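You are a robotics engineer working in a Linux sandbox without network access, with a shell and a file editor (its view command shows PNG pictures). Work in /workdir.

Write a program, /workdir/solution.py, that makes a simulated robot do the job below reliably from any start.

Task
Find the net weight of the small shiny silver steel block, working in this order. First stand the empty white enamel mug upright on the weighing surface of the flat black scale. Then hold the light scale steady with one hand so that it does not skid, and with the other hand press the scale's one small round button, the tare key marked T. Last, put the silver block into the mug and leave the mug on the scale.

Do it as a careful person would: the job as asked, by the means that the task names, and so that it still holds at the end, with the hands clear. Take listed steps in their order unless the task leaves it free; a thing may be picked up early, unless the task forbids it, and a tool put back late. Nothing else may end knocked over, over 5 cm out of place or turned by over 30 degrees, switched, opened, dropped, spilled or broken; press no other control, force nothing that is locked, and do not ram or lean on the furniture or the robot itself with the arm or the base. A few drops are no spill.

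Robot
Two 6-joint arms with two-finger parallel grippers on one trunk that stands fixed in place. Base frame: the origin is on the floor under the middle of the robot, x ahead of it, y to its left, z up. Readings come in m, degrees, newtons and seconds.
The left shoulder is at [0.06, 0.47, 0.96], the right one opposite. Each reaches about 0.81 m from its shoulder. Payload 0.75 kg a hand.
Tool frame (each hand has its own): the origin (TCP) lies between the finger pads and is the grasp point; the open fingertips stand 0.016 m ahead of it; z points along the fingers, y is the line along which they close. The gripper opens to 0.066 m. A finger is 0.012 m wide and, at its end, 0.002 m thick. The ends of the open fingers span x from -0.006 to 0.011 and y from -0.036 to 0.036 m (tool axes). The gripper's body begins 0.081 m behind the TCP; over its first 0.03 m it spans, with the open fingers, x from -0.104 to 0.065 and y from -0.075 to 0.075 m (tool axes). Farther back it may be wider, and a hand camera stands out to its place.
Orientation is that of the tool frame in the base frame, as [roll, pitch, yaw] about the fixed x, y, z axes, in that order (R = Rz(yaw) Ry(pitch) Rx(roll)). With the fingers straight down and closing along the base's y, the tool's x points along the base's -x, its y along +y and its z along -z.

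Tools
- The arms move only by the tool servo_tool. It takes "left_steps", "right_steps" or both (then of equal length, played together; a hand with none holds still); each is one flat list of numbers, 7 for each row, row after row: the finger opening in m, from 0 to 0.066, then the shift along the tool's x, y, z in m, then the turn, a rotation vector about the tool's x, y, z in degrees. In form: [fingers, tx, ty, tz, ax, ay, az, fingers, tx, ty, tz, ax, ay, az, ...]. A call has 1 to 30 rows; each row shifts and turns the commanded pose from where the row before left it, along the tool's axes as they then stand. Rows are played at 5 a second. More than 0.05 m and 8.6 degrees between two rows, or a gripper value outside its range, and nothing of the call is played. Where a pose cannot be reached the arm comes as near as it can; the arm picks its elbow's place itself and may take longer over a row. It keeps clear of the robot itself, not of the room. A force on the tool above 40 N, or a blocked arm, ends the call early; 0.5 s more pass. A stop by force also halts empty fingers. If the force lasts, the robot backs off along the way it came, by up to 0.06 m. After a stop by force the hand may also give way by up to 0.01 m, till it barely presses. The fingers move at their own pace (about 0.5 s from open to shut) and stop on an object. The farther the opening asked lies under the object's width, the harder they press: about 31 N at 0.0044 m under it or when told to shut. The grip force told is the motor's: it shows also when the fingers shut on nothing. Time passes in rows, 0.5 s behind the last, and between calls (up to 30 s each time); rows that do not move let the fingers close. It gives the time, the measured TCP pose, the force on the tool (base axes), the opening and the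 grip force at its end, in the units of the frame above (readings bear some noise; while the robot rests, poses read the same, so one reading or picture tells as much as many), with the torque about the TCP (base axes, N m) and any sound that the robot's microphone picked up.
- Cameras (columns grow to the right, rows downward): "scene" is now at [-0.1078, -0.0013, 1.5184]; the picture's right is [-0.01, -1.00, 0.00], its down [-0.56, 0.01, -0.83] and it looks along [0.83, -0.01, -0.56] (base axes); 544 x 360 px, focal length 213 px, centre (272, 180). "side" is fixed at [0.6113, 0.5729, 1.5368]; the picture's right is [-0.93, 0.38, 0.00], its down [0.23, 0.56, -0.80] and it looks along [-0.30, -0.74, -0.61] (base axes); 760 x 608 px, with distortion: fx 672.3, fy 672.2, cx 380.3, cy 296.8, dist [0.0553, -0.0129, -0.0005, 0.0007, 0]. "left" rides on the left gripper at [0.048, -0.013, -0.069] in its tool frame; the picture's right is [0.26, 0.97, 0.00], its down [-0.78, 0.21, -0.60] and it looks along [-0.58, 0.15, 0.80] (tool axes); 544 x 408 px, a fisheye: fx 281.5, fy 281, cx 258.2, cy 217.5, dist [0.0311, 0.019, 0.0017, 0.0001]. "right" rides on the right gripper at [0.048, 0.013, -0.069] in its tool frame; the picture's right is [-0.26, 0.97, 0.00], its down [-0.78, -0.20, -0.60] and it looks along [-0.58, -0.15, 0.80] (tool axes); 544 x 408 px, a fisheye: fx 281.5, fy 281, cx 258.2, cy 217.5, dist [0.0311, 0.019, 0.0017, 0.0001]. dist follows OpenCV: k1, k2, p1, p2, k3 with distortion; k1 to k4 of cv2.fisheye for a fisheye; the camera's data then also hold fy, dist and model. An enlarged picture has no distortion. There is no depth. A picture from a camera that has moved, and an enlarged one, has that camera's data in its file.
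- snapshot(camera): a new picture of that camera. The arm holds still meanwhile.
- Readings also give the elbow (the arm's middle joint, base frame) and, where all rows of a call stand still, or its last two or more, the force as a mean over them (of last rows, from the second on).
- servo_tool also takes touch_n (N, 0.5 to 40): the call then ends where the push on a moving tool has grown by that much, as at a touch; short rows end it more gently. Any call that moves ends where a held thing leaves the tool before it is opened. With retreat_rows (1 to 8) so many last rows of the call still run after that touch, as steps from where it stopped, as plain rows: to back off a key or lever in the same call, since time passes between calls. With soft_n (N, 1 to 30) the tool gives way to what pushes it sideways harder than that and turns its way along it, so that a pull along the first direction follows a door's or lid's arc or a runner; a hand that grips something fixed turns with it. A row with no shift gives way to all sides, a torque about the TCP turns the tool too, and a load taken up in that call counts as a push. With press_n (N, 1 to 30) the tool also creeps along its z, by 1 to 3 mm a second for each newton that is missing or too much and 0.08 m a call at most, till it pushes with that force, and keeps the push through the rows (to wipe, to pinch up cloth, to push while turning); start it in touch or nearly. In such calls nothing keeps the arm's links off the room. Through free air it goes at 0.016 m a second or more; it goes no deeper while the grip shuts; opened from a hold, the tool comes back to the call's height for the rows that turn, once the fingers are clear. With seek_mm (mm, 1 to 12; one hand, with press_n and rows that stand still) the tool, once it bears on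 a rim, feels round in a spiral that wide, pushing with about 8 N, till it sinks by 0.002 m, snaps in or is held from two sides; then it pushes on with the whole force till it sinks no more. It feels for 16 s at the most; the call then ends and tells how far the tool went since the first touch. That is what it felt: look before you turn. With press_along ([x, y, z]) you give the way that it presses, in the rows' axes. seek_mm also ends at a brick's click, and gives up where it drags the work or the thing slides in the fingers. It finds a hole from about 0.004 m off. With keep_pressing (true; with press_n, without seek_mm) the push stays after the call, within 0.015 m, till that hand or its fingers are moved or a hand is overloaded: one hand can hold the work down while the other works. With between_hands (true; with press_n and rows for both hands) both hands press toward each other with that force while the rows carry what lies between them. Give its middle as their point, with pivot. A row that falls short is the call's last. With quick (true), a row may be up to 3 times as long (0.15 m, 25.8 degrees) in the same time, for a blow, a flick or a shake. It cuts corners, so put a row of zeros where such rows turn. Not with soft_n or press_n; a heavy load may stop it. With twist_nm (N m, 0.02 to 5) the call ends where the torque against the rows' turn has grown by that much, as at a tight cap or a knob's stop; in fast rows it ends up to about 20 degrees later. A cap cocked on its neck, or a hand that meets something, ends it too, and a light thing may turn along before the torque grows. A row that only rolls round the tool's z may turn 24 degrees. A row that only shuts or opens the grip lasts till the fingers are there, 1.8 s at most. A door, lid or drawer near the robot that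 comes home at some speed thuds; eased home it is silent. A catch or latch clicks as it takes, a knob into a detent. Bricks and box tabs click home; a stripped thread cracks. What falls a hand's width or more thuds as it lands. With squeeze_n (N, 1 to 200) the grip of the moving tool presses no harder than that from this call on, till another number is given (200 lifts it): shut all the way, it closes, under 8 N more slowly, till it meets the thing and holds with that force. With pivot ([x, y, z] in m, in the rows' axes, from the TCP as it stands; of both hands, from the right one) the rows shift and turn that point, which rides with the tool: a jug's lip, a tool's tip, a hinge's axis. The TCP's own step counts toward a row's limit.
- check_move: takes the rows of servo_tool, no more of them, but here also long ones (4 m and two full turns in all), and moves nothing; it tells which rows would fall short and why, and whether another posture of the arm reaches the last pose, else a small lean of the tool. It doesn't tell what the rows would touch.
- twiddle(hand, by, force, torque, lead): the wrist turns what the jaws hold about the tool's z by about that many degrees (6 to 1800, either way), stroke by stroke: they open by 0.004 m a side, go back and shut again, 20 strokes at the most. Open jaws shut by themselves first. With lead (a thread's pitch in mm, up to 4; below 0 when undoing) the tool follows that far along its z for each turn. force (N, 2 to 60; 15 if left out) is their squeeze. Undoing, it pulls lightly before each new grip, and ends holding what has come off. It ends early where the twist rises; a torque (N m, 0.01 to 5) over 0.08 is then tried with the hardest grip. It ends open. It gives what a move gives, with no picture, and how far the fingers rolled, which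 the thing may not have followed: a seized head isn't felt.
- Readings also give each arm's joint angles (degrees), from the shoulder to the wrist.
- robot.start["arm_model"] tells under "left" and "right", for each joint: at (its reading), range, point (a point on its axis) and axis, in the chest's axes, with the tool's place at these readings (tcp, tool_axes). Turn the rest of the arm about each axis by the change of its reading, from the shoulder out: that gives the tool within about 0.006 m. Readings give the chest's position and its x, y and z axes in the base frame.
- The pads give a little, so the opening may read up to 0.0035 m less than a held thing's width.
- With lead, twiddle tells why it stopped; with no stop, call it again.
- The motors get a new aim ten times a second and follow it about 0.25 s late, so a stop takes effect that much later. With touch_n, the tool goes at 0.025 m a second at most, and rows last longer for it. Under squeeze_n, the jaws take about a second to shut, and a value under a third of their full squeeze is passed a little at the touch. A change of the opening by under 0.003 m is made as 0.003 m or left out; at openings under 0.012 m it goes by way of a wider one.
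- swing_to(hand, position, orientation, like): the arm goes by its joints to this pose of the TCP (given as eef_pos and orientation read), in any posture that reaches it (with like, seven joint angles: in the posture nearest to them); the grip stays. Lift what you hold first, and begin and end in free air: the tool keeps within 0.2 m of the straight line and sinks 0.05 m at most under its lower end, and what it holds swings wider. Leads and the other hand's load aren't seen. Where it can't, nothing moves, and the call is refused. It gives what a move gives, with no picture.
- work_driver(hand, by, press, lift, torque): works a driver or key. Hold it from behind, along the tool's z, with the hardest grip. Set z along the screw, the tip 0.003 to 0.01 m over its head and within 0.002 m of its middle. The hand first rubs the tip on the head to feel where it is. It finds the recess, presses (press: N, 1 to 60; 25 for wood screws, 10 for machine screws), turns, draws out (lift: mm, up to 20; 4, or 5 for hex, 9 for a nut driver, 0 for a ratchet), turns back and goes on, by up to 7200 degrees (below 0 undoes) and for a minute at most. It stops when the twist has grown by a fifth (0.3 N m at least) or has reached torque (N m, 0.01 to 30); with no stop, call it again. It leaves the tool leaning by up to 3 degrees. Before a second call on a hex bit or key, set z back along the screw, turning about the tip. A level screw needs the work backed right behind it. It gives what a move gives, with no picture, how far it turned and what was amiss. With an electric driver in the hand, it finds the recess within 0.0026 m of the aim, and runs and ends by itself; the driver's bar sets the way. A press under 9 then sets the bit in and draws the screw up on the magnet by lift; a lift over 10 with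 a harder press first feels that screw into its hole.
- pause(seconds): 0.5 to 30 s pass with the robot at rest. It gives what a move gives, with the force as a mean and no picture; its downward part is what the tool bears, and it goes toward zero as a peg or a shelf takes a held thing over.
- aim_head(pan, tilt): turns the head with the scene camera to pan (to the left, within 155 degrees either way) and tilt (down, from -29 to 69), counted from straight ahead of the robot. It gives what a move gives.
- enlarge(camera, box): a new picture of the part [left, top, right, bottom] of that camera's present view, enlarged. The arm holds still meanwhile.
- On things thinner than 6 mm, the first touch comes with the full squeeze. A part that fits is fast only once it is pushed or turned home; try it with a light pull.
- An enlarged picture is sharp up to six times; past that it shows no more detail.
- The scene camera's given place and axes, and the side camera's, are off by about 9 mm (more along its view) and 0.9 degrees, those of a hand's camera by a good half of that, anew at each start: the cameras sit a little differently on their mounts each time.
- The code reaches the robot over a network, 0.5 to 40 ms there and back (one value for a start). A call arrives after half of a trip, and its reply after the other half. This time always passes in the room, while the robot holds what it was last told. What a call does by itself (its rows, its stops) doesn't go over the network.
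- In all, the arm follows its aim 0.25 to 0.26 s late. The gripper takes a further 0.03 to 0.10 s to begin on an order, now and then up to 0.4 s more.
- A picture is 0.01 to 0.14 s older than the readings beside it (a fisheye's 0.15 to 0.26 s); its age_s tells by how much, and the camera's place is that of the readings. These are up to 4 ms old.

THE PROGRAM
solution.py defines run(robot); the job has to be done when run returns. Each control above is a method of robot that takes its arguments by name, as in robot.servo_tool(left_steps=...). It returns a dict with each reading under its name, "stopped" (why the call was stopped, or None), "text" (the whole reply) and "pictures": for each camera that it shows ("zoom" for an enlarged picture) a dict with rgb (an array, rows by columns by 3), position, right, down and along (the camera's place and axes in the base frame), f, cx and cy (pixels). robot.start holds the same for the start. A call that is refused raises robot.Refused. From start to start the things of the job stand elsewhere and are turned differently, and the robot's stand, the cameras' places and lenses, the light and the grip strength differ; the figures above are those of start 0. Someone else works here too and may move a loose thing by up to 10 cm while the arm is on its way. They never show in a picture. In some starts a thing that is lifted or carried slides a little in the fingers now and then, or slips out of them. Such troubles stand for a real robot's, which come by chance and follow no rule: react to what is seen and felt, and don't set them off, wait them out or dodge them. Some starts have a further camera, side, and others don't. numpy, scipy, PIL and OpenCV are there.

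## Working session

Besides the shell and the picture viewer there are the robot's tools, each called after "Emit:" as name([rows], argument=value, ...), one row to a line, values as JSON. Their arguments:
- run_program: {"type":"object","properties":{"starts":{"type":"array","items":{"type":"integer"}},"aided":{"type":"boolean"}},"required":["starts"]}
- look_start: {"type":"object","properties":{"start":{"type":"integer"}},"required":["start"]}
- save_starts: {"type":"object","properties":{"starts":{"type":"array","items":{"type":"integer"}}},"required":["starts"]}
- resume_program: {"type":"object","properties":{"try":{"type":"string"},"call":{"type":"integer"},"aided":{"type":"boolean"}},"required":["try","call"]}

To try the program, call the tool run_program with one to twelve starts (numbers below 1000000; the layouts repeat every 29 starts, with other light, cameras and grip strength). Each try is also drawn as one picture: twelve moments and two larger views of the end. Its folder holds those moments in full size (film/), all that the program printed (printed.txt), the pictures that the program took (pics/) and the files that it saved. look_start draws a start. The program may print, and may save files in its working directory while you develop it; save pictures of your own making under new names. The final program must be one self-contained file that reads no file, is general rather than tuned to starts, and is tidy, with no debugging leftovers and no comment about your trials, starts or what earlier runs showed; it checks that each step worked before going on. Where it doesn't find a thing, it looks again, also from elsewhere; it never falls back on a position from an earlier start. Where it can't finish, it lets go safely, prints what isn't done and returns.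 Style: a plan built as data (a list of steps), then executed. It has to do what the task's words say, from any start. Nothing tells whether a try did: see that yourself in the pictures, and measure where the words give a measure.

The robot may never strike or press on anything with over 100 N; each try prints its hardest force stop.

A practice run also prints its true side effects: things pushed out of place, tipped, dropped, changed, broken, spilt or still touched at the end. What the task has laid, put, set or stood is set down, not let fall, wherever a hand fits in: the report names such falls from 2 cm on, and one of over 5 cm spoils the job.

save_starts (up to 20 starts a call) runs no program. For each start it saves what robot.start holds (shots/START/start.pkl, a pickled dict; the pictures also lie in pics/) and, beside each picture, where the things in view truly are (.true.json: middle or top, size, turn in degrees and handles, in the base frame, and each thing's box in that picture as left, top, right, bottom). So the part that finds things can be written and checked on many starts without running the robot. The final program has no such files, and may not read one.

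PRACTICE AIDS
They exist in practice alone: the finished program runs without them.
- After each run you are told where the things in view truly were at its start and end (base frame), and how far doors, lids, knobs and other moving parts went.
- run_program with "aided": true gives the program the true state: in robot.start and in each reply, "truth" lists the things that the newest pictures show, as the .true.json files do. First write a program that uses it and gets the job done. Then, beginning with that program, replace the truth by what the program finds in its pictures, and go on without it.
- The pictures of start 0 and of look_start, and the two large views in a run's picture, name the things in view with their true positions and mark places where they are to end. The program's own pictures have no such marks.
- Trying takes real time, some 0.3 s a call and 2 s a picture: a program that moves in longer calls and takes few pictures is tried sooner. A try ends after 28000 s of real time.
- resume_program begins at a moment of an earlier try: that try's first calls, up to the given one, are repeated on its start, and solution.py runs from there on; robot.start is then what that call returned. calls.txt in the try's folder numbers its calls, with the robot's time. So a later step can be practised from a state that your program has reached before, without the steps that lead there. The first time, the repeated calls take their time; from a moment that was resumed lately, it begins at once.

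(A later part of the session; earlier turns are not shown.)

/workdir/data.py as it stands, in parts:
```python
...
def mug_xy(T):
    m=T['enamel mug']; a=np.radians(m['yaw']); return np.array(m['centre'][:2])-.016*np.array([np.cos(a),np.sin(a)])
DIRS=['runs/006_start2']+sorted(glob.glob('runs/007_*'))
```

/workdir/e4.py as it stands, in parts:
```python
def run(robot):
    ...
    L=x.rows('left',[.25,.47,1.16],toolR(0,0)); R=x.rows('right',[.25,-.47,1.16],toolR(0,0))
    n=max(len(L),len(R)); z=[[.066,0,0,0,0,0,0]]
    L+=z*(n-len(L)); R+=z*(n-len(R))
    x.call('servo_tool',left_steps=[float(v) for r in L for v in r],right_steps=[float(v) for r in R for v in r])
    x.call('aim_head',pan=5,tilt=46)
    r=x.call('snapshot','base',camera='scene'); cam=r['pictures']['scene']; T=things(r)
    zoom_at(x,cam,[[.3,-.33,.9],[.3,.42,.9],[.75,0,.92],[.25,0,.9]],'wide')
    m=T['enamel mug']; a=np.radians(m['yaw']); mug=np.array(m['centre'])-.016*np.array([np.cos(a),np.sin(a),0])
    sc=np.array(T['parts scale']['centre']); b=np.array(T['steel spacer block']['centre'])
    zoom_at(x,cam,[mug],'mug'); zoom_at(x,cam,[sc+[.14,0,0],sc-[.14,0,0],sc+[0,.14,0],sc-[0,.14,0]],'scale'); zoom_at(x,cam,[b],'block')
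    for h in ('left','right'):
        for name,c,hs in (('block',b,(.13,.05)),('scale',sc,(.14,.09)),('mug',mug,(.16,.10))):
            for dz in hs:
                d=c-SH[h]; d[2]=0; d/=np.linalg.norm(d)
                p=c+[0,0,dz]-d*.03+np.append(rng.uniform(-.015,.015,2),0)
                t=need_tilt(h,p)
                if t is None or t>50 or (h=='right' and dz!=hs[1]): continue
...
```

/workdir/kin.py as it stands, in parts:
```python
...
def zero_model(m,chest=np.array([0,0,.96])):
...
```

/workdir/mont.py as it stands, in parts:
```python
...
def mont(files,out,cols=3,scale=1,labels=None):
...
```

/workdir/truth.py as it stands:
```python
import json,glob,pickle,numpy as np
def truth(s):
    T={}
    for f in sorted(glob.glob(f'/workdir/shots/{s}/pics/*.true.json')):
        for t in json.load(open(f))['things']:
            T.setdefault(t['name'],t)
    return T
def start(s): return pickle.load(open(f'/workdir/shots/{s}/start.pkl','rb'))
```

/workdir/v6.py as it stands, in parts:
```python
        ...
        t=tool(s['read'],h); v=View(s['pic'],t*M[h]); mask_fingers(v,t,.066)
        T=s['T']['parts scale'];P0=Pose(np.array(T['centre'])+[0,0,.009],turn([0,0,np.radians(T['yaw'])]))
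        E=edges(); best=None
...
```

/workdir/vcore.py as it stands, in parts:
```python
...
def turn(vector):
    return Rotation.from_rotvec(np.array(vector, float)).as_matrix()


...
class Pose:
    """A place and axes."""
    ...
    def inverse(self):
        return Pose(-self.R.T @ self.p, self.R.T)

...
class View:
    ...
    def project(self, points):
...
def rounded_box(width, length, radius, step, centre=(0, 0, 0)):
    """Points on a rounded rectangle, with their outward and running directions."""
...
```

View /tmp/a.png

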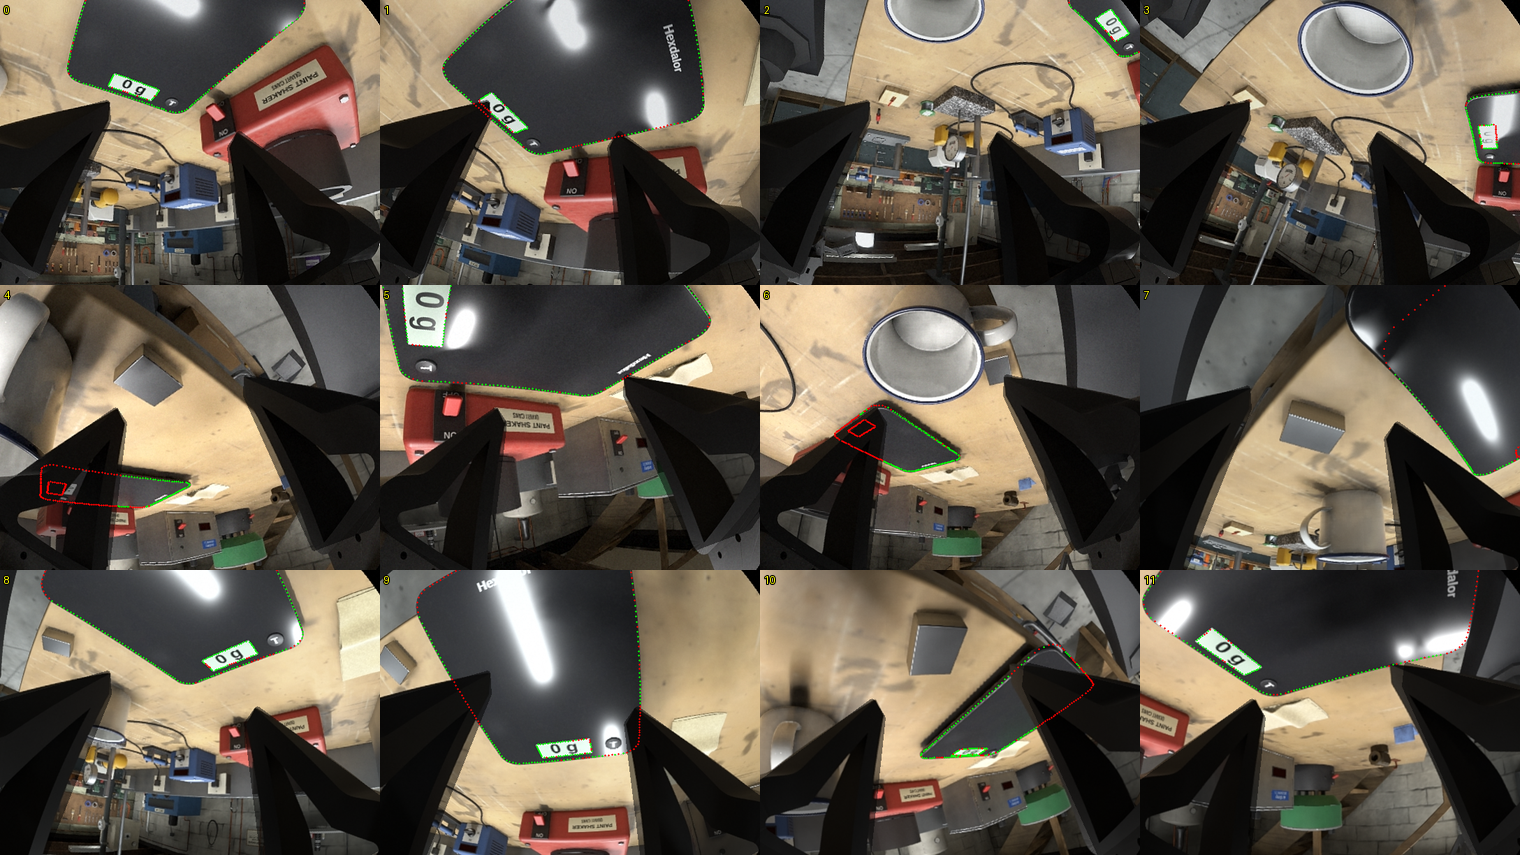

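```bash
cd /workdir && sed -i 's/rec.append((d,h,s\[.read.\],t.p,t.R,true.p,true.R))/rec.append((d,h,s["read"],t.p,t.R,true.p,true.R,C,P.p))/' v6.py && python3 v6.py >/dev/null && cat > v7.py <<'E'
from vcore import *; import pickle; from kin import zero_model; from truth import start
np.set_printoptions(precision=1,suppress=True,linewidth=170)
rec=pickle.load(open('/tmp/kinrec.pkl','rb'))
Z={h:zero_model(start(0)['arm_model'][h]) for h in('left','right')}
np.set_printoptions(precision=3); print(np.hstack(Z['left'][:2]),Z['left'][2:], start(0)['arm_model']['left']['range']); np.set_printoptions(precision=1)
def jac(h,q,at):
    P,A,t,R=Z[h]; T=Pose([0,0,0]); J=[]
    for i in range(7):
        if np.linalg.norm(A[i])<.5: continue
        a=T.R@A[i]; o=T(P[i]); J.append(np.r_[np.cross(a,at-o),a])
        M=turn(A[i]*np.radians(q[i])); T=T*Pose(P[i]-M@P[i],M)
    return np.array(J).T
G={}
for r in rec: G.setdefault(r[:2],[]).append(r)
for k,rs in G.items():
    rs=[r for r in rs if np.degrees(np.sqrt(np.diag(r[7])[3:]).max())<.6]
    if len(rs)<2: continue
    A=[];b=[];Js=[];es=[]
    for d,h,read,p,R,tp,tR,C,sp in rs:
        w=Rotation.from_matrix(tR@R.T).as_rotvec(); e=np.r_[tp-p,w]; J=jac(h,read[h+'_joint angles'],p)
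        S=np.eye(6); c=p-sp; S[:3,3:]=-np.array([[0,-c[2],c[1]],[c[2],0,-c[0]],[-c[1],c[0],0]])
        W=np.linalg.cholesky(np.linalg.inv(S@C@S.T*2+np.diag([.0005]*3+[.002]*3)**2)).T
        A.append(W@J); b.append(W@e); Js.append(J); es.append(e)
    x=np.linalg.lstsq(np.vstack(A),np.concatenate(b),rcond=None)[0]
    print(k[0][-3:],k[1][0],np.degrees(x),'res',*[(e-J@x)*([1000]*3+[57.3]*3) for J,e in zip(Js,es)])
E
python3 v7.py
```

```text
[[ 0.06   0.47   0.912  0.     0.    -1.   ]
 [ 0.06   0.47   0.96  -0.     1.     0.   ]
 [ 0.06   0.47   0.96   0.     0.     0.   ]
 [ 0.12   0.47   1.26  -0.     1.     0.   ]
 [ 0.12   0.47   1.46   0.     0.    -1.   ]
 [ 0.12   0.47   1.56  -0.     1.    -0.   ]
 [ 0.12   0.47   1.665 -0.    -0.    -1.   ]] (array([0.12, 0.47, 1.76]), array([[ 1.   ,  0.001, -0.001],
       [-0.001,  1.   ,  0.   ],
       [ 0.001, -0.   ,  1.   ]])) [[-175.0, 175.0], [-104.0, 70.0], [0.0, 0.0], [2.0, 178.0], [-175.0, 175.0], [-105.0, 126.0], [-175.0, 175.0]]
rt2 l [-0.6 -3.7  6.5  2.9 -5.5  0.2] res [-0.6  1.4 -0.8 -0.2  0.1 -0.1] [ 0.6 -0.3  0.5 -0.  -0.1 -0.1]
rt2 r [-0.2 -1.   1.6  1.7 -3.1 -3.4] res [-4.  -2.8 -1.8  0.  -0.6 -1. ] [-7.8 12.2  1.6 -0.6 -1.2 -1.6]
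100 l [-0.5  0.6 -0.7  0.2  2.   3.6] res [ 1.9  1.1 -1.3 -0.6  0.4 -0.4] [ 1.9  1.5  0.  -0.5  0.2 -0.3]
100 r [ 0.4 -1.2  0.1  0.9  0.3  6. ] res [ 2.6 -1.3  1.7  1.   0.5  1. ] [-0.5 -7.7 -3.   1.5 -0.3  1.2]
101 l [-0.1  0.7 -0.8 -0.7  1.4  3.1] res [ 0.6  2.2  0.9  0.1  0.4 -0.4] [-1.1 -0.6  1.2  0.  -0.3  0.1] [ 0.4 -0.3 -0.6 -0.  -0.  -0.1]
101 r [-0.2 -0.7  1.1  1.1 -1.4  2.3] res [-0.5 -0.4 -0.2  0.1 -0.1  0.2] [ 1.4 -2.   2.5 -0.1  0.4  0.2]
102 l [ 0.8 -0.7  1.2 -1.1 -1.9 -3.3] res [-0.   0.   0.   0.   0.  -0.1] [-0.1 -0.1 -0.1  0.  -0.1  0.1]
103 l [-0.4  0.5 -0.7  0.4  1.3 -3. ] res [-0.3 -0.   0.9  0.2  0.4 -0. ] [ 0.7  1.9 -0.4 -0.1 -0.1 -0.4] [ 0.4 -1.2  0.3  0.2 -0.2 -0. ]
103 r [ 0.4 -1.6  2.6  0.7 -3.6  2.4] res [-0.5 -1.7  0.7 -0.2  0.1  0.3] [-1.2  0.1  1.8 -0.1  0.  -0.2]
104 l [-0.3 -0.9  1.5  1.1 -1.2  4. ] res [ 1.   0.7 -2.9 -0.2 -0.6  0.1] [-3.5  4.2  5.6 -1.   0.8 -0.6] [-1.8  0.3 -0.4 -0.1 -0.4  0.1] [ 0.4 -0.5 -0.  -0.1 -0.1 -0.1]
104 r [-0.7 -0.6  0.8  2.  -0.9 -1.2] res [ 0.6  0.4 -0.9  0.6 -0.  -0.1] [-1.  -0.4 -0.7 -0.1 -0.1 -0.1]
105 l [ 0.6  0.2  0.  -1.9 -0.3  1.2] res [-0.9 -0.5  1.   0.   0.   0. ] [-1.   0.5 -0.4 -0.  -0.3  0.1] [-0.1  0.2 -0.1  0.   0.   0.1]
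106 l [-1.1  0.6 -0.9  2.3  1.6 -0.7] res [-0.8  3.4  1.3 -0.  -0.2 -0.4] [ 22.4 -20.1 -14.4   0.1  -1.4   1.2] [-0.7 -0.8  1.3  0.2 -0.4 -0.2] [-0.7 -0.3  0.4  0.1 -0.4 -0.2]
107 l [ 0.6  0.   0.3 -1.9 -0.2 -0.1] res [-0.7  1.4  2.5  0.5  0.5 -0.5] [-0.2 -0.3  0.7  0.  -0.  -0.1] [ 0.1 -0.5 -0.4  0.1 -0.1  0.1]
108 l [ 0.   0.1 -0.3  0.1  0.2 -4.6] res [-0.5 -0.5  1.3 -0.2  0.2  0.2] [-0.6 -0.7  0.2 -0.2 -0.1 -0.1] [-0.4  2.5 -0.1 -0.4  0.1  0.1] [-0.   0.7 -0.8 -0.2 -0.  -0. ]
109 l [ 0.7 -0.3  0.3 -1.2 -0.9  1. ] res [-1.  -0.7 -1.2  0.2 -0.3 -0.2] [ 0.9 -0.7 -0.8  0.1 -0.3  0.6] [-1.4  0.9  0.  -0.3 -0.2 -0.1] [-0.2 -0.1 -0.3  0.2 -0.2  0.2]
109 r [-0.9 -0.6  0.8  2.6 -0.5  1.2] res [-0.7 -0.4 -0.8  0.1 -0.2 -0.2] [ 1.3 -0.8  2.1 -0.1  0.   0.3]
111 l [ 0.2 -0.8  0.7  1.4 -2.2  2.4] res [-4.4 -1.   3.8 -1.   0.3  0.5] [-3.3 -0.1  3.5 -1.6  0.3  0.4] [-3.   5.7 -0.5 -1.  -0.3  0.5] [-4.9  4.9 -1.4 -1.  -0.7  0.9]
111 r [-1.   0.1  0.4  2.  -0.9 -0. ] res [-1.1 -3.7  1.3 -0.2  0.3  0.6] [-0.5 -0.6  3.1 -0.4  0.1 -0.1]
```

```bash
cd /workdir
cat > /tmp/t.py <<'E'
import sys; sys.path.insert(0,'/workdir')
from truth import *; from data import mug_xy
import cv2
from vcore import *
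L=np.array([.06,.47]);R=np.array([.06,-.47])
W=np.full((5*330,6*300,3),255,np.uint8)
for s in range(29):
    T=truth(s); m=mug_xy(T); sc=T['parts scale']; P=Pose(sc['centre'],turn([0,0,np.radians(sc['yaw'])])); b=T['steel spacer block']
    pan=P([0,.018,0])[:2]; key=P([.055,-.086,0])[:2]; o=P(rounded_box(.16,.21,.015,.005)[0])[:,:2]; bl=np.array(b['centre'][:2])
    r=lambda p:'%.2f/%.2f'%(np.linalg.norm(p-L),np.linalg.norm(p-R))
    print(s,'mug',r(m),'pan',r(pan),'key',r(key),'edgeR %.2f'%np.linalg.norm(o-R,axis=1).min(),'block',r(bl))
    f=lambda p:(np.stack([(.42-np.array(p)[...,1])*420+300*(s%6),(.85-np.array(p)[...,0])*420+330*(s//6)],-1)).astype(np.int32)
    cv2.polylines(W,[f(P(rounded_box(.17,.22,.02,.005)[0]))],True,(0,0,0)); cv2.polylines(W,[f(P(rounded_box(.146,.14,0,.005,(0,.018,0))[0]))],True,(160,160,160))
    cv2.circle(W,tuple(map(int,f(key))),4,(255,0,0)); cv2.circle(W,tuple(map(int,f(m))),18,(0,0,255)); a=np.radians(T['enamel mug']['yaw']); u=np.array([np.cos(a),np.sin(a)]); cv2.line(W,tuple(map(int,f(m+.043*u))),tuple(map(int,f(m+.075*u))),(0,0,255),3)
    cv2.polylines(W,[f(Pose(b['centre'],turn([0,0,np.radians(b['yaw'])]))(rounded_box(.04,.03,0,.002)[0]))],True,(0,150,0))
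    for n,t in T.items():
        if n not in('parts scale','enamel mug','steel spacer block','parts scale tare button'):
            c=t.get('centre',t.get('top')); 
            if -.3<c[1]<.42 and c[0]<.85: cv2.circle(W,tuple(map(int,f(c[:2]))),3,(200,0,200),-1); cv2.putText(W,n[:14],tuple(map(int,f(c[:2]))),0,.35,(200,0,200))
    cv2.putText(W,str(s),(300*(s%6)+5,330*(s//6)+20),0,.6,(0,0,0)); cv2.rectangle(W,(300*(s%6),330*(s//6)),(300*(s%6)+300,330*(s//6)+330),(200,200,200))
cv2.imwrite('/workdir/layouts.png',W[...,::-1])
E
python3 /tmp/t.py
```

```text
0 mug 0.73/0.52 pan 0.59/0.76 key 0.52/0.66 edgeR 0.64 block 0.54/0.57
1 mug 0.60/0.50 pan 0.54/0.81 key 0.61/0.72 edgeR 0.68 block 0.39/0.74
2 mug 0.66/0.44 pan 0.62/0.72 key 0.73/0.70 edgeR 0.59 block 0.57/0.49
3 mug 0.69/0.51 pan 0.59/0.69 key 0.55/0.80 edgeR 0.60 block 0.55/0.54
4 mug 0.67/0.51 pan 0.55/0.71 key 0.43/0.76 edgeR 0.60 block 0.42/0.69
5 mug 0.54/0.67 pan 0.51/0.92 key 0.60/0.86 edgeR 0.78 block 0.33/0.77
6 mug 0.59/0.61 pan 0.52/0.87 key 0.61/0.81 edgeR 0.73 block 0.30/0.80
7 mug 0.71/0.50 pan 0.46/0.76 key 0.54/0.84 edgeR 0.66 block 0.54/0.58
8 mug 0.70/0.49 pan 0.56/0.73 key 0.57/0.85 edgeR 0.62 block 0.43/0.62
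9 mug 0.72/0.57 pan 0.63/0.77 key 0.68/0.89 edgeR 0.66 block 0.44/0.78
10 mug 0.60/0.59 pan 0.51/0.87 key 0.42/0.79 edgeR 0.77 block 0.44/0.64
11 mug 0.76/0.47 pan 0.61/0.71 key 0.54/0.64 edgeR 0.61 block 0.51/0.56
12 mug 0.66/0.45 pan 0.58/0.72 key 0.63/0.82 edgeR 0.60 block 0.44/0.69
13 mug 0.72/0.51 pan 0.47/0.65 key 0.51/0.75 edgeR 0.54 block 0.58/0.49
14 mug 0.71/0.48 pan 0.61/0.73 key 0.66/0.84 edgeR 0.62 block 0.47/0.66
15 mug 0.73/0.57 pan 0.55/0.81 key 0.56/0.70 edgeR 0.68 block 0.62/0.64
16 mug 0.68/0.50 pan 0.62/0.74 key 0.51/0.76 edgeR 0.64 block 0.50/0.62
17 mug 0.73/0.46 pan 0.60/0.71 key 0.64/0.83 edgeR 0.60 block 0.63/0.52
18 mug 0.75/0.49 pan 0.65/0.69 key 0.57/0.78 edgeR 0.59 block 0.50/0.64
19 mug 0.60/0.55 pan 0.55/0.79 key 0.46/0.86 edgeR 0.68 block 0.45/0.71
20 mug 0.57/0.55 pan 0.51/0.82 key 0.62/0.79 edgeR 0.68 block 0.47/0.64
21 mug 0.68/0.44 pan 0.55/0.75 key 0.64/0.84 edgeR 0.65 block 0.42/0.66
22 mug 0.70/0.48 pan 0.51/0.70 key 0.49/0.60 edgeR 0.57 block 0.56/0.53
23 mug 0.79/0.42 pan 0.62/0.71 key 0.57/0.61 edgeR 0.59 block 0.65/0.42
24 mug 0.75/0.57 pan 0.67/0.79 key 0.58/0.71 edgeR 0.69 block 0.50/0.66
25 mug 0.66/0.56 pan 0.65/0.81 key 0.55/0.86 edgeR 0.70 block 0.52/0.66
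26 mug 0.63/0.50 pan 0.57/0.72 key 0.63/0.83 edgeR 0.61 block 0.39/0.69
27 mug 0.71/0.47 pan 0.56/0.70 key 0.65/0.78 edgeR 0.60 block 0.51/0.57
28 mug 0.55/0.57 pan 0.51/0.90 key 0.61/0.85 edgeR 0.76 block 0.31/0.84
```

View /workdir/layouts.png

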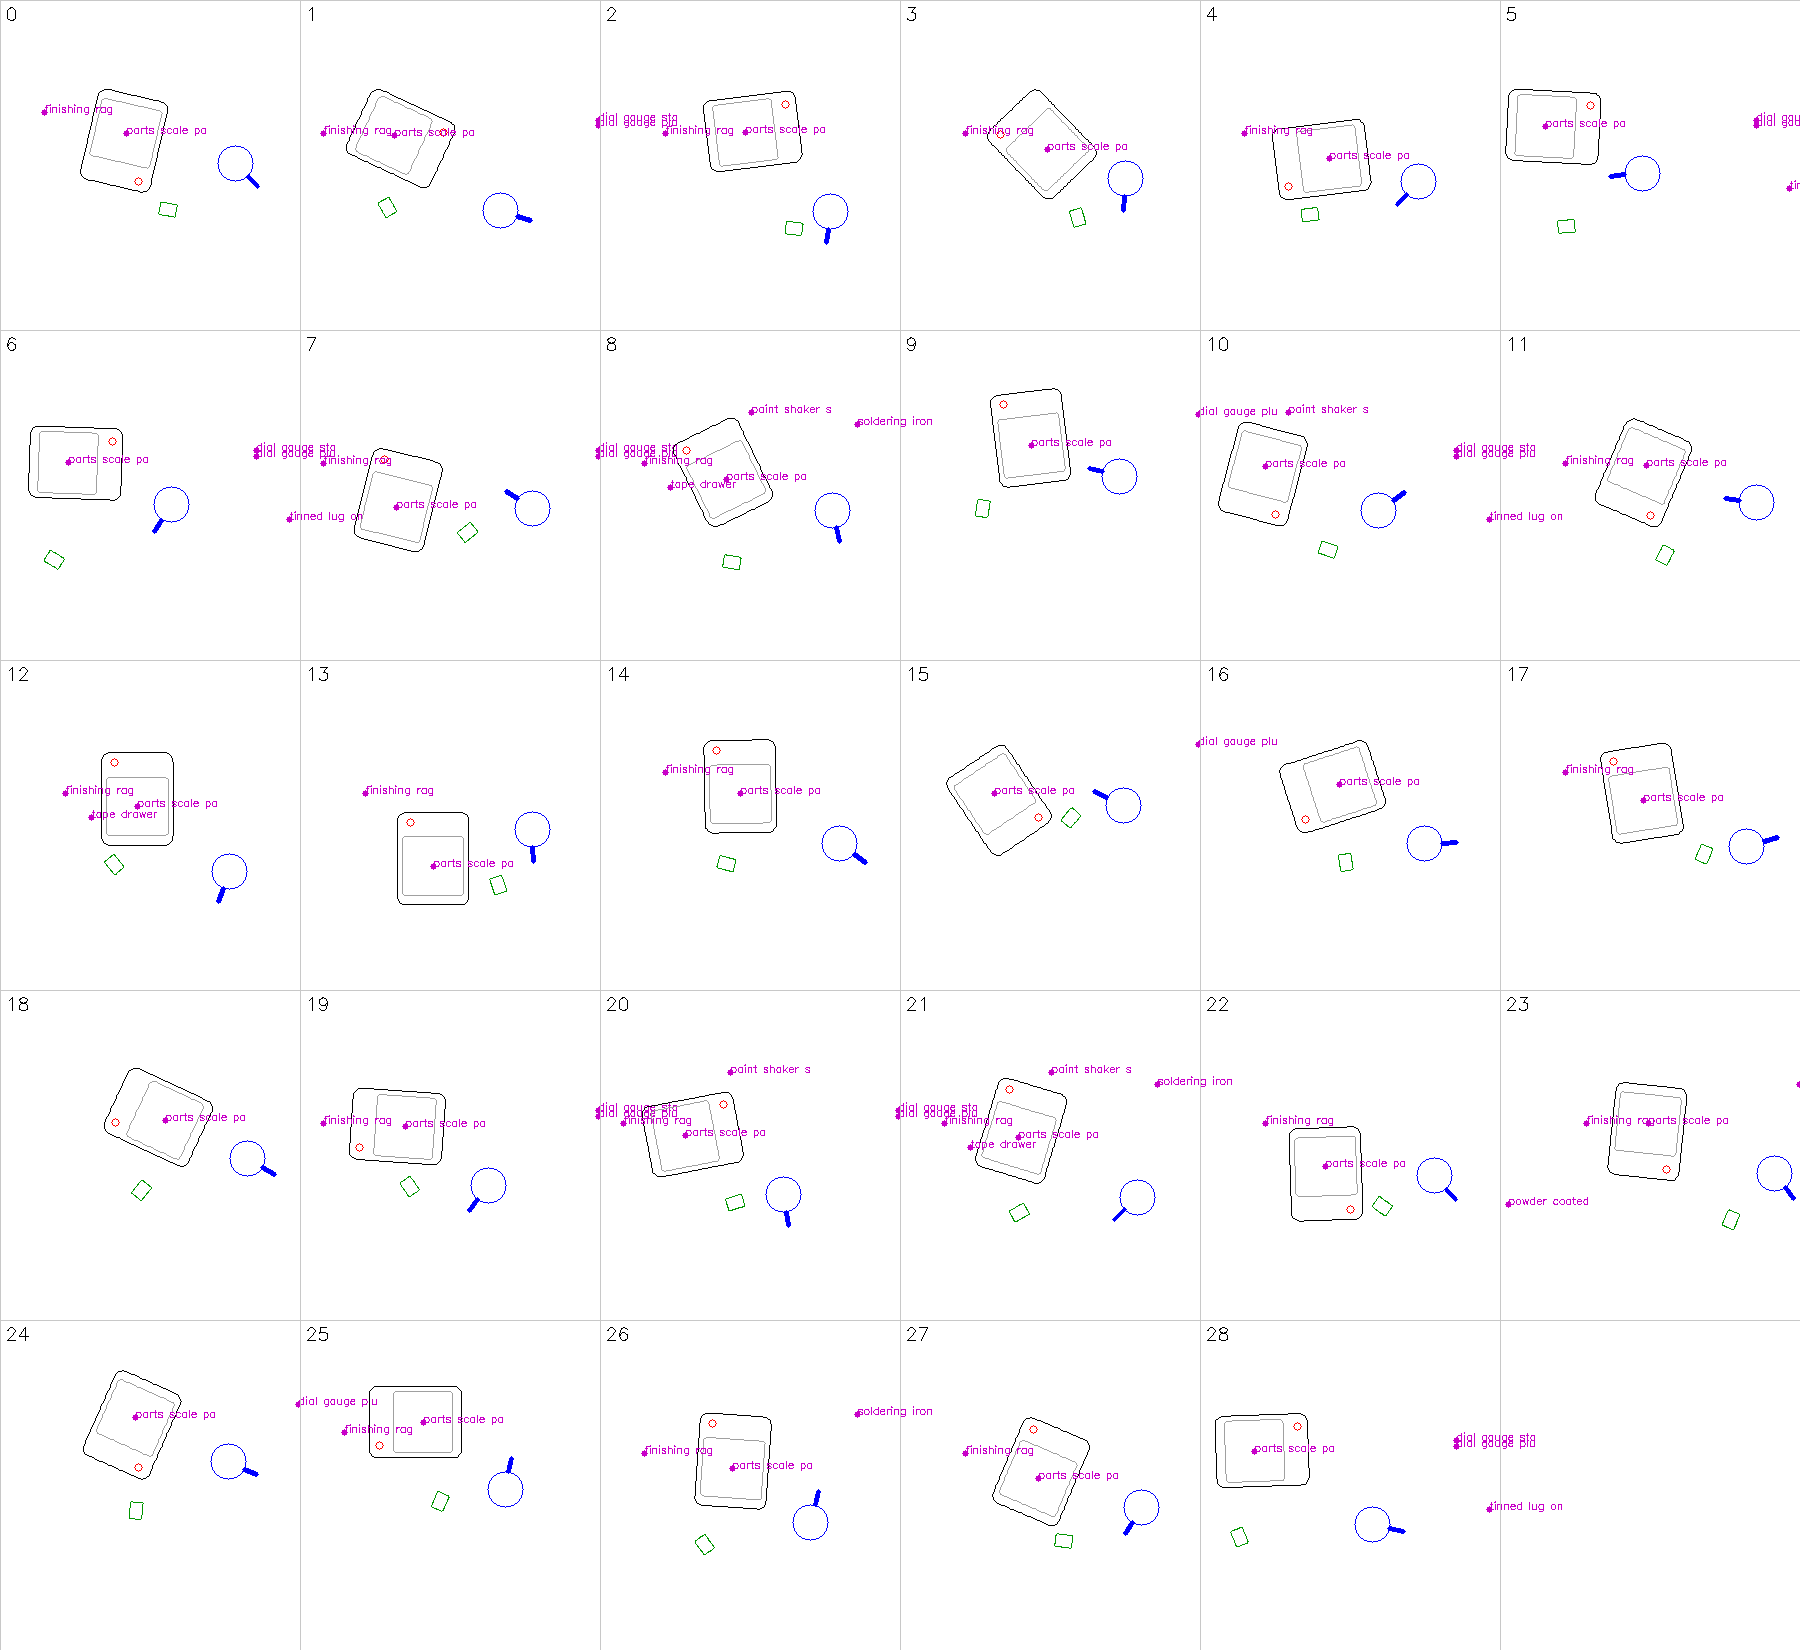

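```bash
cd /workdir && cat > exp2.py <<'E'
import pickle
SHOULDER = {"left": np.array([0.06, 0.47, 0.96]), "right": np.array([0.06, -0.47, 0.96])}
def toolR(az,tilt,roll=0):
    az,tilt,roll=np.radians([az,tilt,roll])
    return turn([0,0,az])@turn([0,-tilt,0])@np.diag([-1.,1,-1])@turn([0,0,roll])
def azim(h,p):
    d=np.array(p)-SHOULDER[h]; return np.degrees(np.arctan2(d[1],d[0]))
def things(r):
    t=r.get('truth') or []
    return {o['name']:o for o in (t['things'] if isinstance(t,dict) and 'things' in t else t)}
TIP=np.array([.0035,0,.016])
class Y:
    def __init__(s,robot):
        s.r=robot; s.last=robot.start; s.log=[]; s.w={'left':.066,'right':.066}; s.cmd={}; s.T=things(robot.start)
        np.set_printoptions(precision=1,suppress=True,linewidth=170)
    def call(s,name,tag='',**k):
        r=getattr(s.r,name)(**k); s.log.append((name,tag,k,r)); s.T.update(things(r))
        if 'left_eef_pos' in r: s.last=r
        return r
    def read(s,h): return Pose(s.last[h+'_eef_pos'],Rotation.from_euler('xyz',s.last[h+'_orientation'],degrees=True).as_matrix())
    def swing(s,h,P):
        s.call('swing_to',hand=h,position=P.p.tolist(),orientation=Rotation.from_matrix(P.R).as_euler('xyz',degrees=True).tolist(),like=[0,0,0,70,0,110,0]); s.cmd[h]=P
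    def go(s,h,P=None,w=None,step=.025,hold=0,tag='',**k):
        A=s.cmd[h]; P=P or A
        if w is not None: s.w[h]=w
        dp=P.p-A.p; dr=Rotation.from_matrix(A.R.T@P.R).as_rotvec()
        n=int(max(1,np.ceil(np.linalg.norm(dp)/step),np.ceil(np.degrees(np.linalg.norm(dr))/7))); rows=[];R=A.R
        for i in range(n): rows+=[s.w[h],*(R.T@dp/n),*np.degrees(dr/n)]; R=R@turn(dr/n)
        rows+=[s.w[h],0,0,0,0,0,0]*hold
        r=s.call('servo_tool',tag,**{h+'_steps':[float(v) for v in rows]},**k); s.cmd[h]=s.read(h) if r['stopped'] else P
        s.say(len(s.log),tag,h[0],'t',r['t'],'tip',s.read(h)(TIP)*1000,'err',(s.read(h).p-P.p)*1000,'F',r[h+'_wrist_force'],'w',r[h+'_width'],r[h+'_gripper_force'],r['stopped'] or '', '|', ' '.join(l for l in r['text'].split('\n') if 'sound' in l.lower() or 'heard' in l.lower()) )
        return r
    def say(s,*a): open('notes.txt','a').write(' '.join(str(v) for v in a)+'\n')
    def save(s): pickle.dump(s.log,open('log.pkl','wb'))
    def park(s):
        for h,y in (('left',.47),('right',-.47)): s.swing(h,Pose([.25,y,1.16],toolR(0,0)))
        s.call('aim_head',pan=5,tilt=46); s.cam=View(s.call('snapshot',camera='scene')['pictures']['scene'])
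    def zoom(s,p,tag,hw=45.4):
        m=s.cam.project(np.array(p)); hh=hw*360/544
        return s.call('enlarge',tag,camera='scene',box=[float(m[0]-hw),float(m[1]-hh),float(m[0]+hw),float(m[1]+hh)])
    def scale(s):
        T=s.T['parts scale']; return Pose(np.array(T['centre'])+[0,0,.009],turn([0,0,np.radians(T['yaw'])]))
def at(p,R): return Pose(np.array(p)-R@TIP,R)
E
cat > e6.py <<'E'
def run(robot):
    x=Y(robot); x.park(); S=x.scale(); h='left'
    x.zoom(S([0,-.086,0]),'start')
    for name,l in (('pan',[0,.018]),('strip',[.055,-.062]),('back',[.05,.099]),('side',[.079,.02]),('key',[.055,-.086])):
        p=S([*l,0]); R=toolR(azim(h,p),20)
        x.go(h,at(p+[0,0,.08],R),w=0,step=.04,tag='over')
        x.go(h,at(p+[0,0,.015],R),tag='near')
        for dz in ((.008,.004,0,-.004,-.008,-.012,-.016,-.02) if name in('pan','key') else (-.015,)):
            x.go(h,at(p+[0,0,dz],R),step=.004,hold=2,tag='%s %g'%(name,dz))
            if dz<.001 and (name!='pan' or dz in(-.004,-.012,-.02)): x.zoom(S([0,-.086,0]),'%s %g'%(name,dz))
        x.go(h,at(p+[0,0,.08],R),tag='up')
    x.zoom(S([0,-.086,0]),'end')
    p=S([0,.018,0]); R=toolR(azim(h,p),20)
    x.go(h,at(p+[0,0,.08],R),tag='over'); x.go(h,at(p+[0,0,.012],R),tag='near')
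    r=x.go(h,hold=8,press_n=5,press_along=(R.T@[0,0,-1]).tolist(),keep_pressing=True,tag='press'); x.say(r['text'])
    x.zoom(S([0,-.086,0]),'press5'); r=x.call('pause',seconds=3); x.say(r['text']); x.zoom(S([0,-.086,0]),'press5 later')
    x.go(h,at(p+[0,0,.08],R),tag='up')
    x.save()
E
cat vcore.py exp2.py e6.py > solution.py
```

```text
(no output)
```

Emit:
run_program(starts=[22], aided=true)

```text
start 22: the program ran to its end; ended at 65 s after 59 calls; force stops 0; side effects: none; picture: runs/009_start22/film.png
truly, at the start (base frame, m): enamel mug middle [0.396, -0.15, 0.94], turned -138.0 degrees; parts scale pan top [0.43, 0.121, 0.918], turned -88.0 degrees; parts scale middle [0.412, 0.12, 0.909], turned -88.0 degrees; hydraulic shop press middle [-2.18, -0.57, 0.765], turned 90.0 degrees; parts scale tare button middle [0.328, 0.062, 0.919], slid to -0.0 (shut 0.0, open 0.002); steel spacer block middle [0.335, -0.014, 0.907], turned 53.0 degrees; finishing rag middle [0.533, 0.264, 0.902], its own corners [[0.613, 0.228, 0.901], [0.609, 0.228, 0.903], [0.46, 0.231, 0.901], [0.457, 0.234, 0.901]], 55% lying open; dial gauge plunger middle [0.55, -0.39, 1.054], slid to -0.0 (shut 0.0, open 0.03); powder coated bracket middle [0.34, 0.45, 0.917], turned 100.0 degrees
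truly, at the end (base frame, m): enamel mug middle [0.396, -0.15, 0.94], turned -138.0 degrees; parts scale pan top [0.428, 0.123, 0.918], turned -86.0 degrees; parts scale middle [0.41, 0.122, 0.909], turned -86.0 degrees; hydraulic shop press middle [-2.18, -0.57, 0.765], turned 90.0 degrees; parts scale tare button middle [0.328, 0.061, 0.919], slid to -0.0 (shut 0.0, open 0.002); steel spacer block middle [0.335, -0.014, 0.907], turned 53.0 degrees; finishing rag middle [0.533, 0.264, 0.902], its own corners [[0.613, 0.228, 0.901], [0.609, 0.228, 0.903], [0.46, 0.231, 0.901], [0.457, 0.234, 0.901]], 55% lying open; tape drawer middle [0.476, 0.202, 0.765], slid to 0.0 (shut 0.0, open 0.328); paint shaker switch middle [0.654, 0.01, 0.929], turned to -0.0 degrees (shut 0.0, open 50.0); tinned lug on a board middle [0.4, -0.47, 0.911], turned -90.0 degrees; dial gauge plunger middle [0.55, -0.39, 1.054], slid to -0.0 (shut 0.0, open 0.03); powder coated bracket middle [0.34, 0.45, 0.917], turned 100.0 degrees; ultrasonic cleaner switch middle [0.679, 0.35, 0.954], turned to -0.0 degrees (shut 0.0, open 50.0); wire splice with sleeve middle [0.4, -0.65, 0.907], turned 100.0 degrees; solder spool middle [0.5, -0.503, 0.914], turned -90.0 degrees; paint shaker middle [0.773, 0.07, 0.935], turned -90.0 degrees
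truly, parts that move: parts scale tare button slides from 0 (shut) to 2 (open) mm: -0 at the start, -0 to 2 on the way, -0 at the end; dial gauge plunger slides from 0 (shut) to 30 (open) mm: -0 at the start, -0 to -0 on the way, -0 at the end; tape drawer slides from 0 (shut) to 328 (open) mm: 0 at the start, 0 to 0 on the way, 0 at the end; paint shaker switch turns from 0 (shut) to 50 (open) degrees: -0 at the start, -0 to -0 on the way, -0 at the end; ultrasonic cleaner switch turns from 0 (shut) to 50 (open) degrees: -0 at the start, -0 to -0 on the way, -0 at the end; paint shaker cradle turns from -40 (shut) to 40 (open) degrees: -40 at the start, -40 to -40 on the way, -40 at the end
```

```bash
cd /workdir && cut -c1-900 runs/009_start22/notes.txt && cat > zm.py <<'E'
import sys,pickle; from mont import mont
log=pickle.load(open(sys.argv[1]+'/log.pkl','rb'))
Z=[(t,r['pictures']['zoom']['rgb'][120:240,190:360]) for n,t,k,r in log if n=='enlarge']
mont([z for t,z in Z],'/tmp/a.png',6,1.2,[t for t,z in Z])
E
python3 zm.py runs/009_start22
```

```text
6 over l t 7.8 tip [426.7 124.  990.8] err [-2.9  3.1 -7.1] F [-10.7, 10.9, -4.0] w 0.0 23.9  | 
7 near l t 9.0 tip [429.9 120.4 931.1] err [ 0.1 -0.3 -1.8] F [2.0, -1.5, 6.8] w 0.0 24.2  | 
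8 pan 0.008 l t 10.3 tip [430.1 120.5 923.4] err [ 0.3 -0.2 -2.5] F [1.0, -1.4, 6.8] w 0.0 24.1  | 
9 pan 0.004 l t 11.7 tip [429.2 120.9 919.8] err [-0.7  0.2 -2.1] F [2.3, -1.1, 6.6] w 0.0 24.6  | 
10 pan 0 l t 13.0 tip [429.6 120.5 919.5] err [-0.3 -0.1  1.5] F [5.2, -4.5, 14.1] w 0.0 23.9  | 
11 pan -0.004 l t 14.4 tip [430.2 120.5 919.5] err [ 0.2 -0.1  5.5] F [3.4, -2.4, 16.8] w 0.0 23.8  | 
13 pan -0.008 l t 15.8 tip [430.6 120.1 919.5] err [ 0.4 -0.3  9.5] F [3.2, -2.3, 20.2] w 0.0 24.1  | 
14 pan -0.012 l t 17.1 tip [431.4 119.6 919.7] err [ 1.2 -0.8 13.7] F [-1.3, 1.7, 21.4] w 0.0 24.2  | 
16 pan -0.016 l t 18.5 tip [431.6 119.4 919.6] err [ 1.3 -0.9 17.6] F [0.5, 0.3, 26.8] w 0.0 24.1  | 
17 pan -0.02 l t 19.8 tip [432.2 118.7 919.6] err [ 1.8 -1.5 21.5] F [-0.2, 0.0, 30.3] w 0.0 24.8  | 
19 up l t 21.2 tip [428.6 122.5 970.9] err [ -0.8   1.3 -27. ] F [1.3, 1.0, -7.3] w 0.0 24.2  | 
20 over l t 22.4 tip [353.6  64.1 974.8] err [  2.    0.6 -23.1] F [10.3, -13.6, 2.6] w 0.0 24.4  | 
21 near l t 23.5 tip [352.   64.1 930.7] err [ 0.1  1.1 -2.2] F [2.2, -2.3, 5.8] w 0.0 23.6  | 
22 strip -0.015 l t 26.1 tip [353.9  60.1 919.7] err [ 1.7 -2.4 16.7] F [-0.3, 0.6, 27.6] w 0.0 24.4  | 
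24 up l t 27.6 tip [351.1  64.4 970.7] err [ -0.4   0.9 -27.2] F [-1.2, -0.2, -8.3] w 0.0 25.0  | 
25 over l t 29.1 tip [507.7  73.9 986.9] err [ -4.7   0.2 -11. ] F [-19.5, 17.1, -7.5] w 0.0 24.0  | 
26 near l t 30.2 tip [510.8  72.  927.5] err [-1.7 -1.6 -5.4] F [3.3, -3.4, 5.1] w 0.0 23.7  | 
27 back -0.015 l t 32.8 tip [513.   71.6 919.3] err [ 0.1 -1.6 16.3] F [5.1, -4.2, 22.5] w 0.0 24.1  | 
29 up l t 34.2 tip [511.4  74.4 990. ] err [-1.   0.8 -7.9] F [-21.2, 17.8, -8.1] w 0.0 23.8  | 
30 over l t 35.3 tip [436.4  42.9 970.6] err [  2.2   0.6 -27.3] F [17.0, -20.3, 3.9] w 0.0 24.1  | 
31 near l t 36.5 tip [434.1  43.7 919.7] err [ -0.3   1.7 -13.2] F [8.2, -8.0, 4.3] w 0.0 23.9  | 
32 side -0.015 l t 39.0 tip [436.   38.4 917.3] err [ 1.  -3.  14.3] F [5.0, -5.9, 18.7] w 0.0 24.1  | 
34 up l t 40.4 tip [433.9  43.3 973.4] err [ -0.4   1.1 -24.5] F [-5.2, 6.9, -8.3] w 0.0 24.1  | 
35 over l t 41.6 tip [329.4  61.3 977.1] err [  1.8  -1.4 -20.8] F [11.0, -15.1, 3.5] w 0.0 24.3  | 
36 near l t 42.7 tip [327.9  62.4 929.7] err [ 0.   0.2 -3.2] F [1.2, -3.1, 5.9] w 0.0 23.9  | 
37 key 0.008 l t 44.0 tip [327.8  62.9 922.4] err [-0.1  0.7 -3.6] F [1.6, -2.0, 6.7] w 0.0 23.7  | 
38 key 0.004 l t 45.4 tip [327.8  62.4 921.3] err [-0.1  0.3 -0.7] F [0.0, -1.3, 8.1] w 0.0 24.4  | heard: click
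39 key 0 l t 46.7 tip [328.1  62.1 920.2] err [0.1 0.  2.2] F [2.7, -3.5, 16.2] w 0.0 24.4  | 
41 key -0.004 l t 48.1 tip [328.2  62.  920.1] err [0.1 0.1 6.1] F [1.4, -3.0, 18.6] w 0.0 24.1  | 
43 key -0.008 l t 49.5 tip [328.9  61.3 919.9] err [ 0.8 -0.5  9.9] F [-1.1, 0.4, 21.6] w 0.0 24.3  | 
45 key -0.012 l t 50.9 tip [329.1  61.2 919.8] err [ 0.9 -0.6 13.8] F [-2.7, 2.8, 25.0] w 0.0 24.4  | 
47 key -0.016 l t 52.3 tip [329.4  60.3 919.9] err [ 1.2 -1.4 17.9] F [-1.8, 4.4, 28.5] w 0.0 24.5  | 
49 key -0.02 l t 53.7 tip [329.8  59.7 920. ] err [ 1.5 -1.8 21.9] F [-1.7, 2.9, 33.3] w 0.0 24.5  | 
51 up l t 55.0 tip [327.9  63.7 972. ] err [  0.3   1.  -25.9] F [0.5, -1.1, -9.4] w 0.0 24.3  | 
53 over l t 56.6 tip [425.4 121.7 990.4] err [-4.4  0.9 -7.5] F [-13.1, 11.8, -5.8] w 0.0 24.3  | 
54 near l t 57.8 tip [428.  121.  928.1] err [-1.8  0.3 -1.8] F [1.1, -1.3, 5.9] w 0.0 24.1  | 
55 press l t 60.1 tip [429.2 120.5 919.8] err [ -0.7  -0.1 -10.2] F [-2.4, 2.0, 7.4] w 0.0 24.3  | 
t: 60.1
left_eef_pos: [0.4277, 0.122, 0.936]
left_orientation: [-179.9, 19.8, 136.6]
left_wrist_force: [-2.4, 2.0, 7.4]
left_mean force: [1.41, -1.17, 9.59]
left_still pressing with: 5
left_torque: [-0.19, -0.17, -0.05]
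left_width: 0.0
left_gripper_force: 24.3
left_joint angles: [43.4, 19.3, 0.0, 90.1, 0.1, 50.8, 0.0]
left_elbow: [0.1729, 0.363, 1.2231]
right_eef_pos: [0.2513, -0.4698, 1.157]
right_orientation: [-179.9, -0.7, 179.9]
right_wrist_force: [1.6, 0.2, -0.3]
right_mean force: [1.57, 0.25, 0.3]
right_torque: [0.03, 0.05, 0.0]
right_width: 0.066
right_gripper_force: 0.0
right_joint angles: [0.2, -27.9, 0.0, 97.7, -0.1, 111.0, 0.2]
right_elbow: [-0.0282, -0.4699, 1.2531]
left joints allow a turn about the tool's z of: [170.0, -170.0]
chest position: [-0.0003, -0.0001, 0.96]
chest axes: [[1.0, 0.0, 0.0002], [0.0, 1.0, 0.0], [-0.0002, 0.0, 1.0]]
head pan, tilt: [5.1, 46.0]
t: 63.7
left_eef_pos: [0.4276, 0.122, 0.936]
left_orientation: [180.0, 19.9, 136.6]
left_wrist_force: [1.6, -0.9, 10.6]
left_mean force: [1.43, -0.98, 10.28]
left_still pressing with: 5
left_torque: [0.28, 0.31, 0.0]
left_width: 0.0
left_gripper_force: 24.0
left_joint angles: [43.4, 19.3, 0.0, 90.1, 0.0, 50.7, 0.0]
left_elbow: [0.1729, 0.363, 1.2231]
right_eef_pos: [0.2513, -0.4698, 1.1569]
right_orientation: [-179.9, -0.7, 179.9]
right_wrist_force: [1.1, 0.2, 0.7]
right_mean force: [1.69, 0.09, 0.34]
right_torque: [0.03, 0.0, -0.04]
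right_width: 0.066
right_gripper_force: 0.0
right_joint angles: [0.2, -27.9, 0.0, 97.7, -0.1, 111.0, 0.2]
right_elbow: [-0.0282, -0.4699, 1.2531]
chest position: [-0.0003, -0.0001, 0.96]
chest axes: [[1.0, 0.0, 0.0002], [0.0, 1.0, 0.0], [-0.0002, 0.0, 1.0]]
head pan, tilt: [5.1, 46.0]
59 up l t 64.9 tip [427.1 122.4 960.3] err [ -2.2   1.2 -37.6] F [1.0, -0.4, -7.2] w 0.0 24.4  | 
```

View /tmp/a.png

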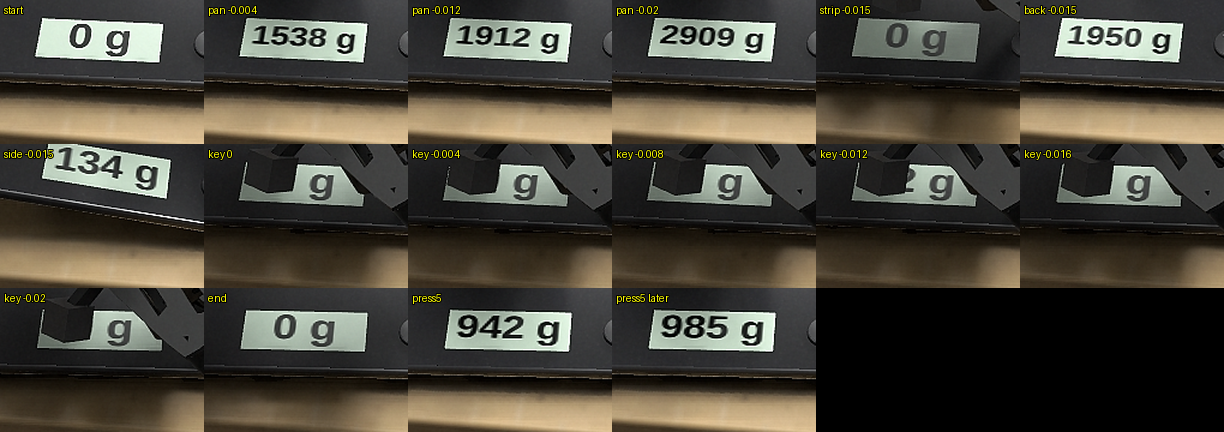

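```bash
cd /workdir
cat > e7.py <<'E'
def run(robot):
    x=Y(robot); x.park(); S=x.scale(); h='left'
    def z(tag):
        x.zoom(S([0,-.086,0]),tag); N=x.scale(); x.say('   scale moved',(S.inverse()*N).p*1000,np.degrees(N.yaw-S.yaw).round(2), {k:v for k,v in x.T['parts scale'].items() if k in('tilt','tipped')})
    z('start')
    # corner pinch
    for tilt,sq in ((45,6),(45,15),(10,10)):
        S=x.scale(); c=S([.085,.11,0]); b=S.R@np.array([1,1,0])/2**.5
        az=np.degrees(np.arctan2(-b[1],-b[0])); R=toolR(az,tilt); p=c-b*.022-[0,0,.009]
        x.go(h,at(p+[0,0,.09],R),w=.066,step=.04,tag='over'); x.go(h,at(p+[0,0,.02],R),tag='near')
        x.go(h,at(p+[0,0,.003],R),step=.005,tag='down'); x.call('snapshot','corner',camera=h); z('open')
        x.go(h,w=0,hold=6,squeeze_n=sq,tag='shut %g'%sq); z('shut %g'%sq); x.call('snapshot','pinch',camera=h)
        x.call('pause',seconds=4); x.go(h,tag='wait'); z('wait')
        x.go(h,at(p+[0,0,-.003],R),step=.003,tag='push down'); z('down')
        x.go(h,w=.066,hold=3,tag='open'); x.go(h,at(p+[0,0,.09],R),tag='up'); z('off')
    # side push
    S=x.scale(); b=S.R@[1,0,0]; c=S([.085,.03,-.009]); az=np.degrees(np.arctan2(-b[1],-b[0])); R=toolR(az,50)
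    x.go(h,at(c+b*.03+[0,0,.09],R),w=.02,step=.04,tag='over'); x.go(h,at(c+b*.03+[0,0,.02],R),tag='near'); x.go(h,at(c+b*.03+[0,0,.004],R),step=.005,tag='down')
    x.call('snapshot','side',camera=h)
    for d in (.012,.008,.005,.002,-.001,-.004,-.007):
        x.go(h,at(c+b*d+[0,0,.004],R),step=.003,hold=2,tag='in %g'%d); z('in %g'%d)
    x.call('pause',seconds=4); x.go(h,hold=2,tag='wait'); z('wait')
    x.go(h,at(c+b*.03+[0,0,.09],R),tag='up'); z('off')
    x.save()
E
cat vcore.py exp2.py e7.py > solution.py
```

```text
(no output)
```

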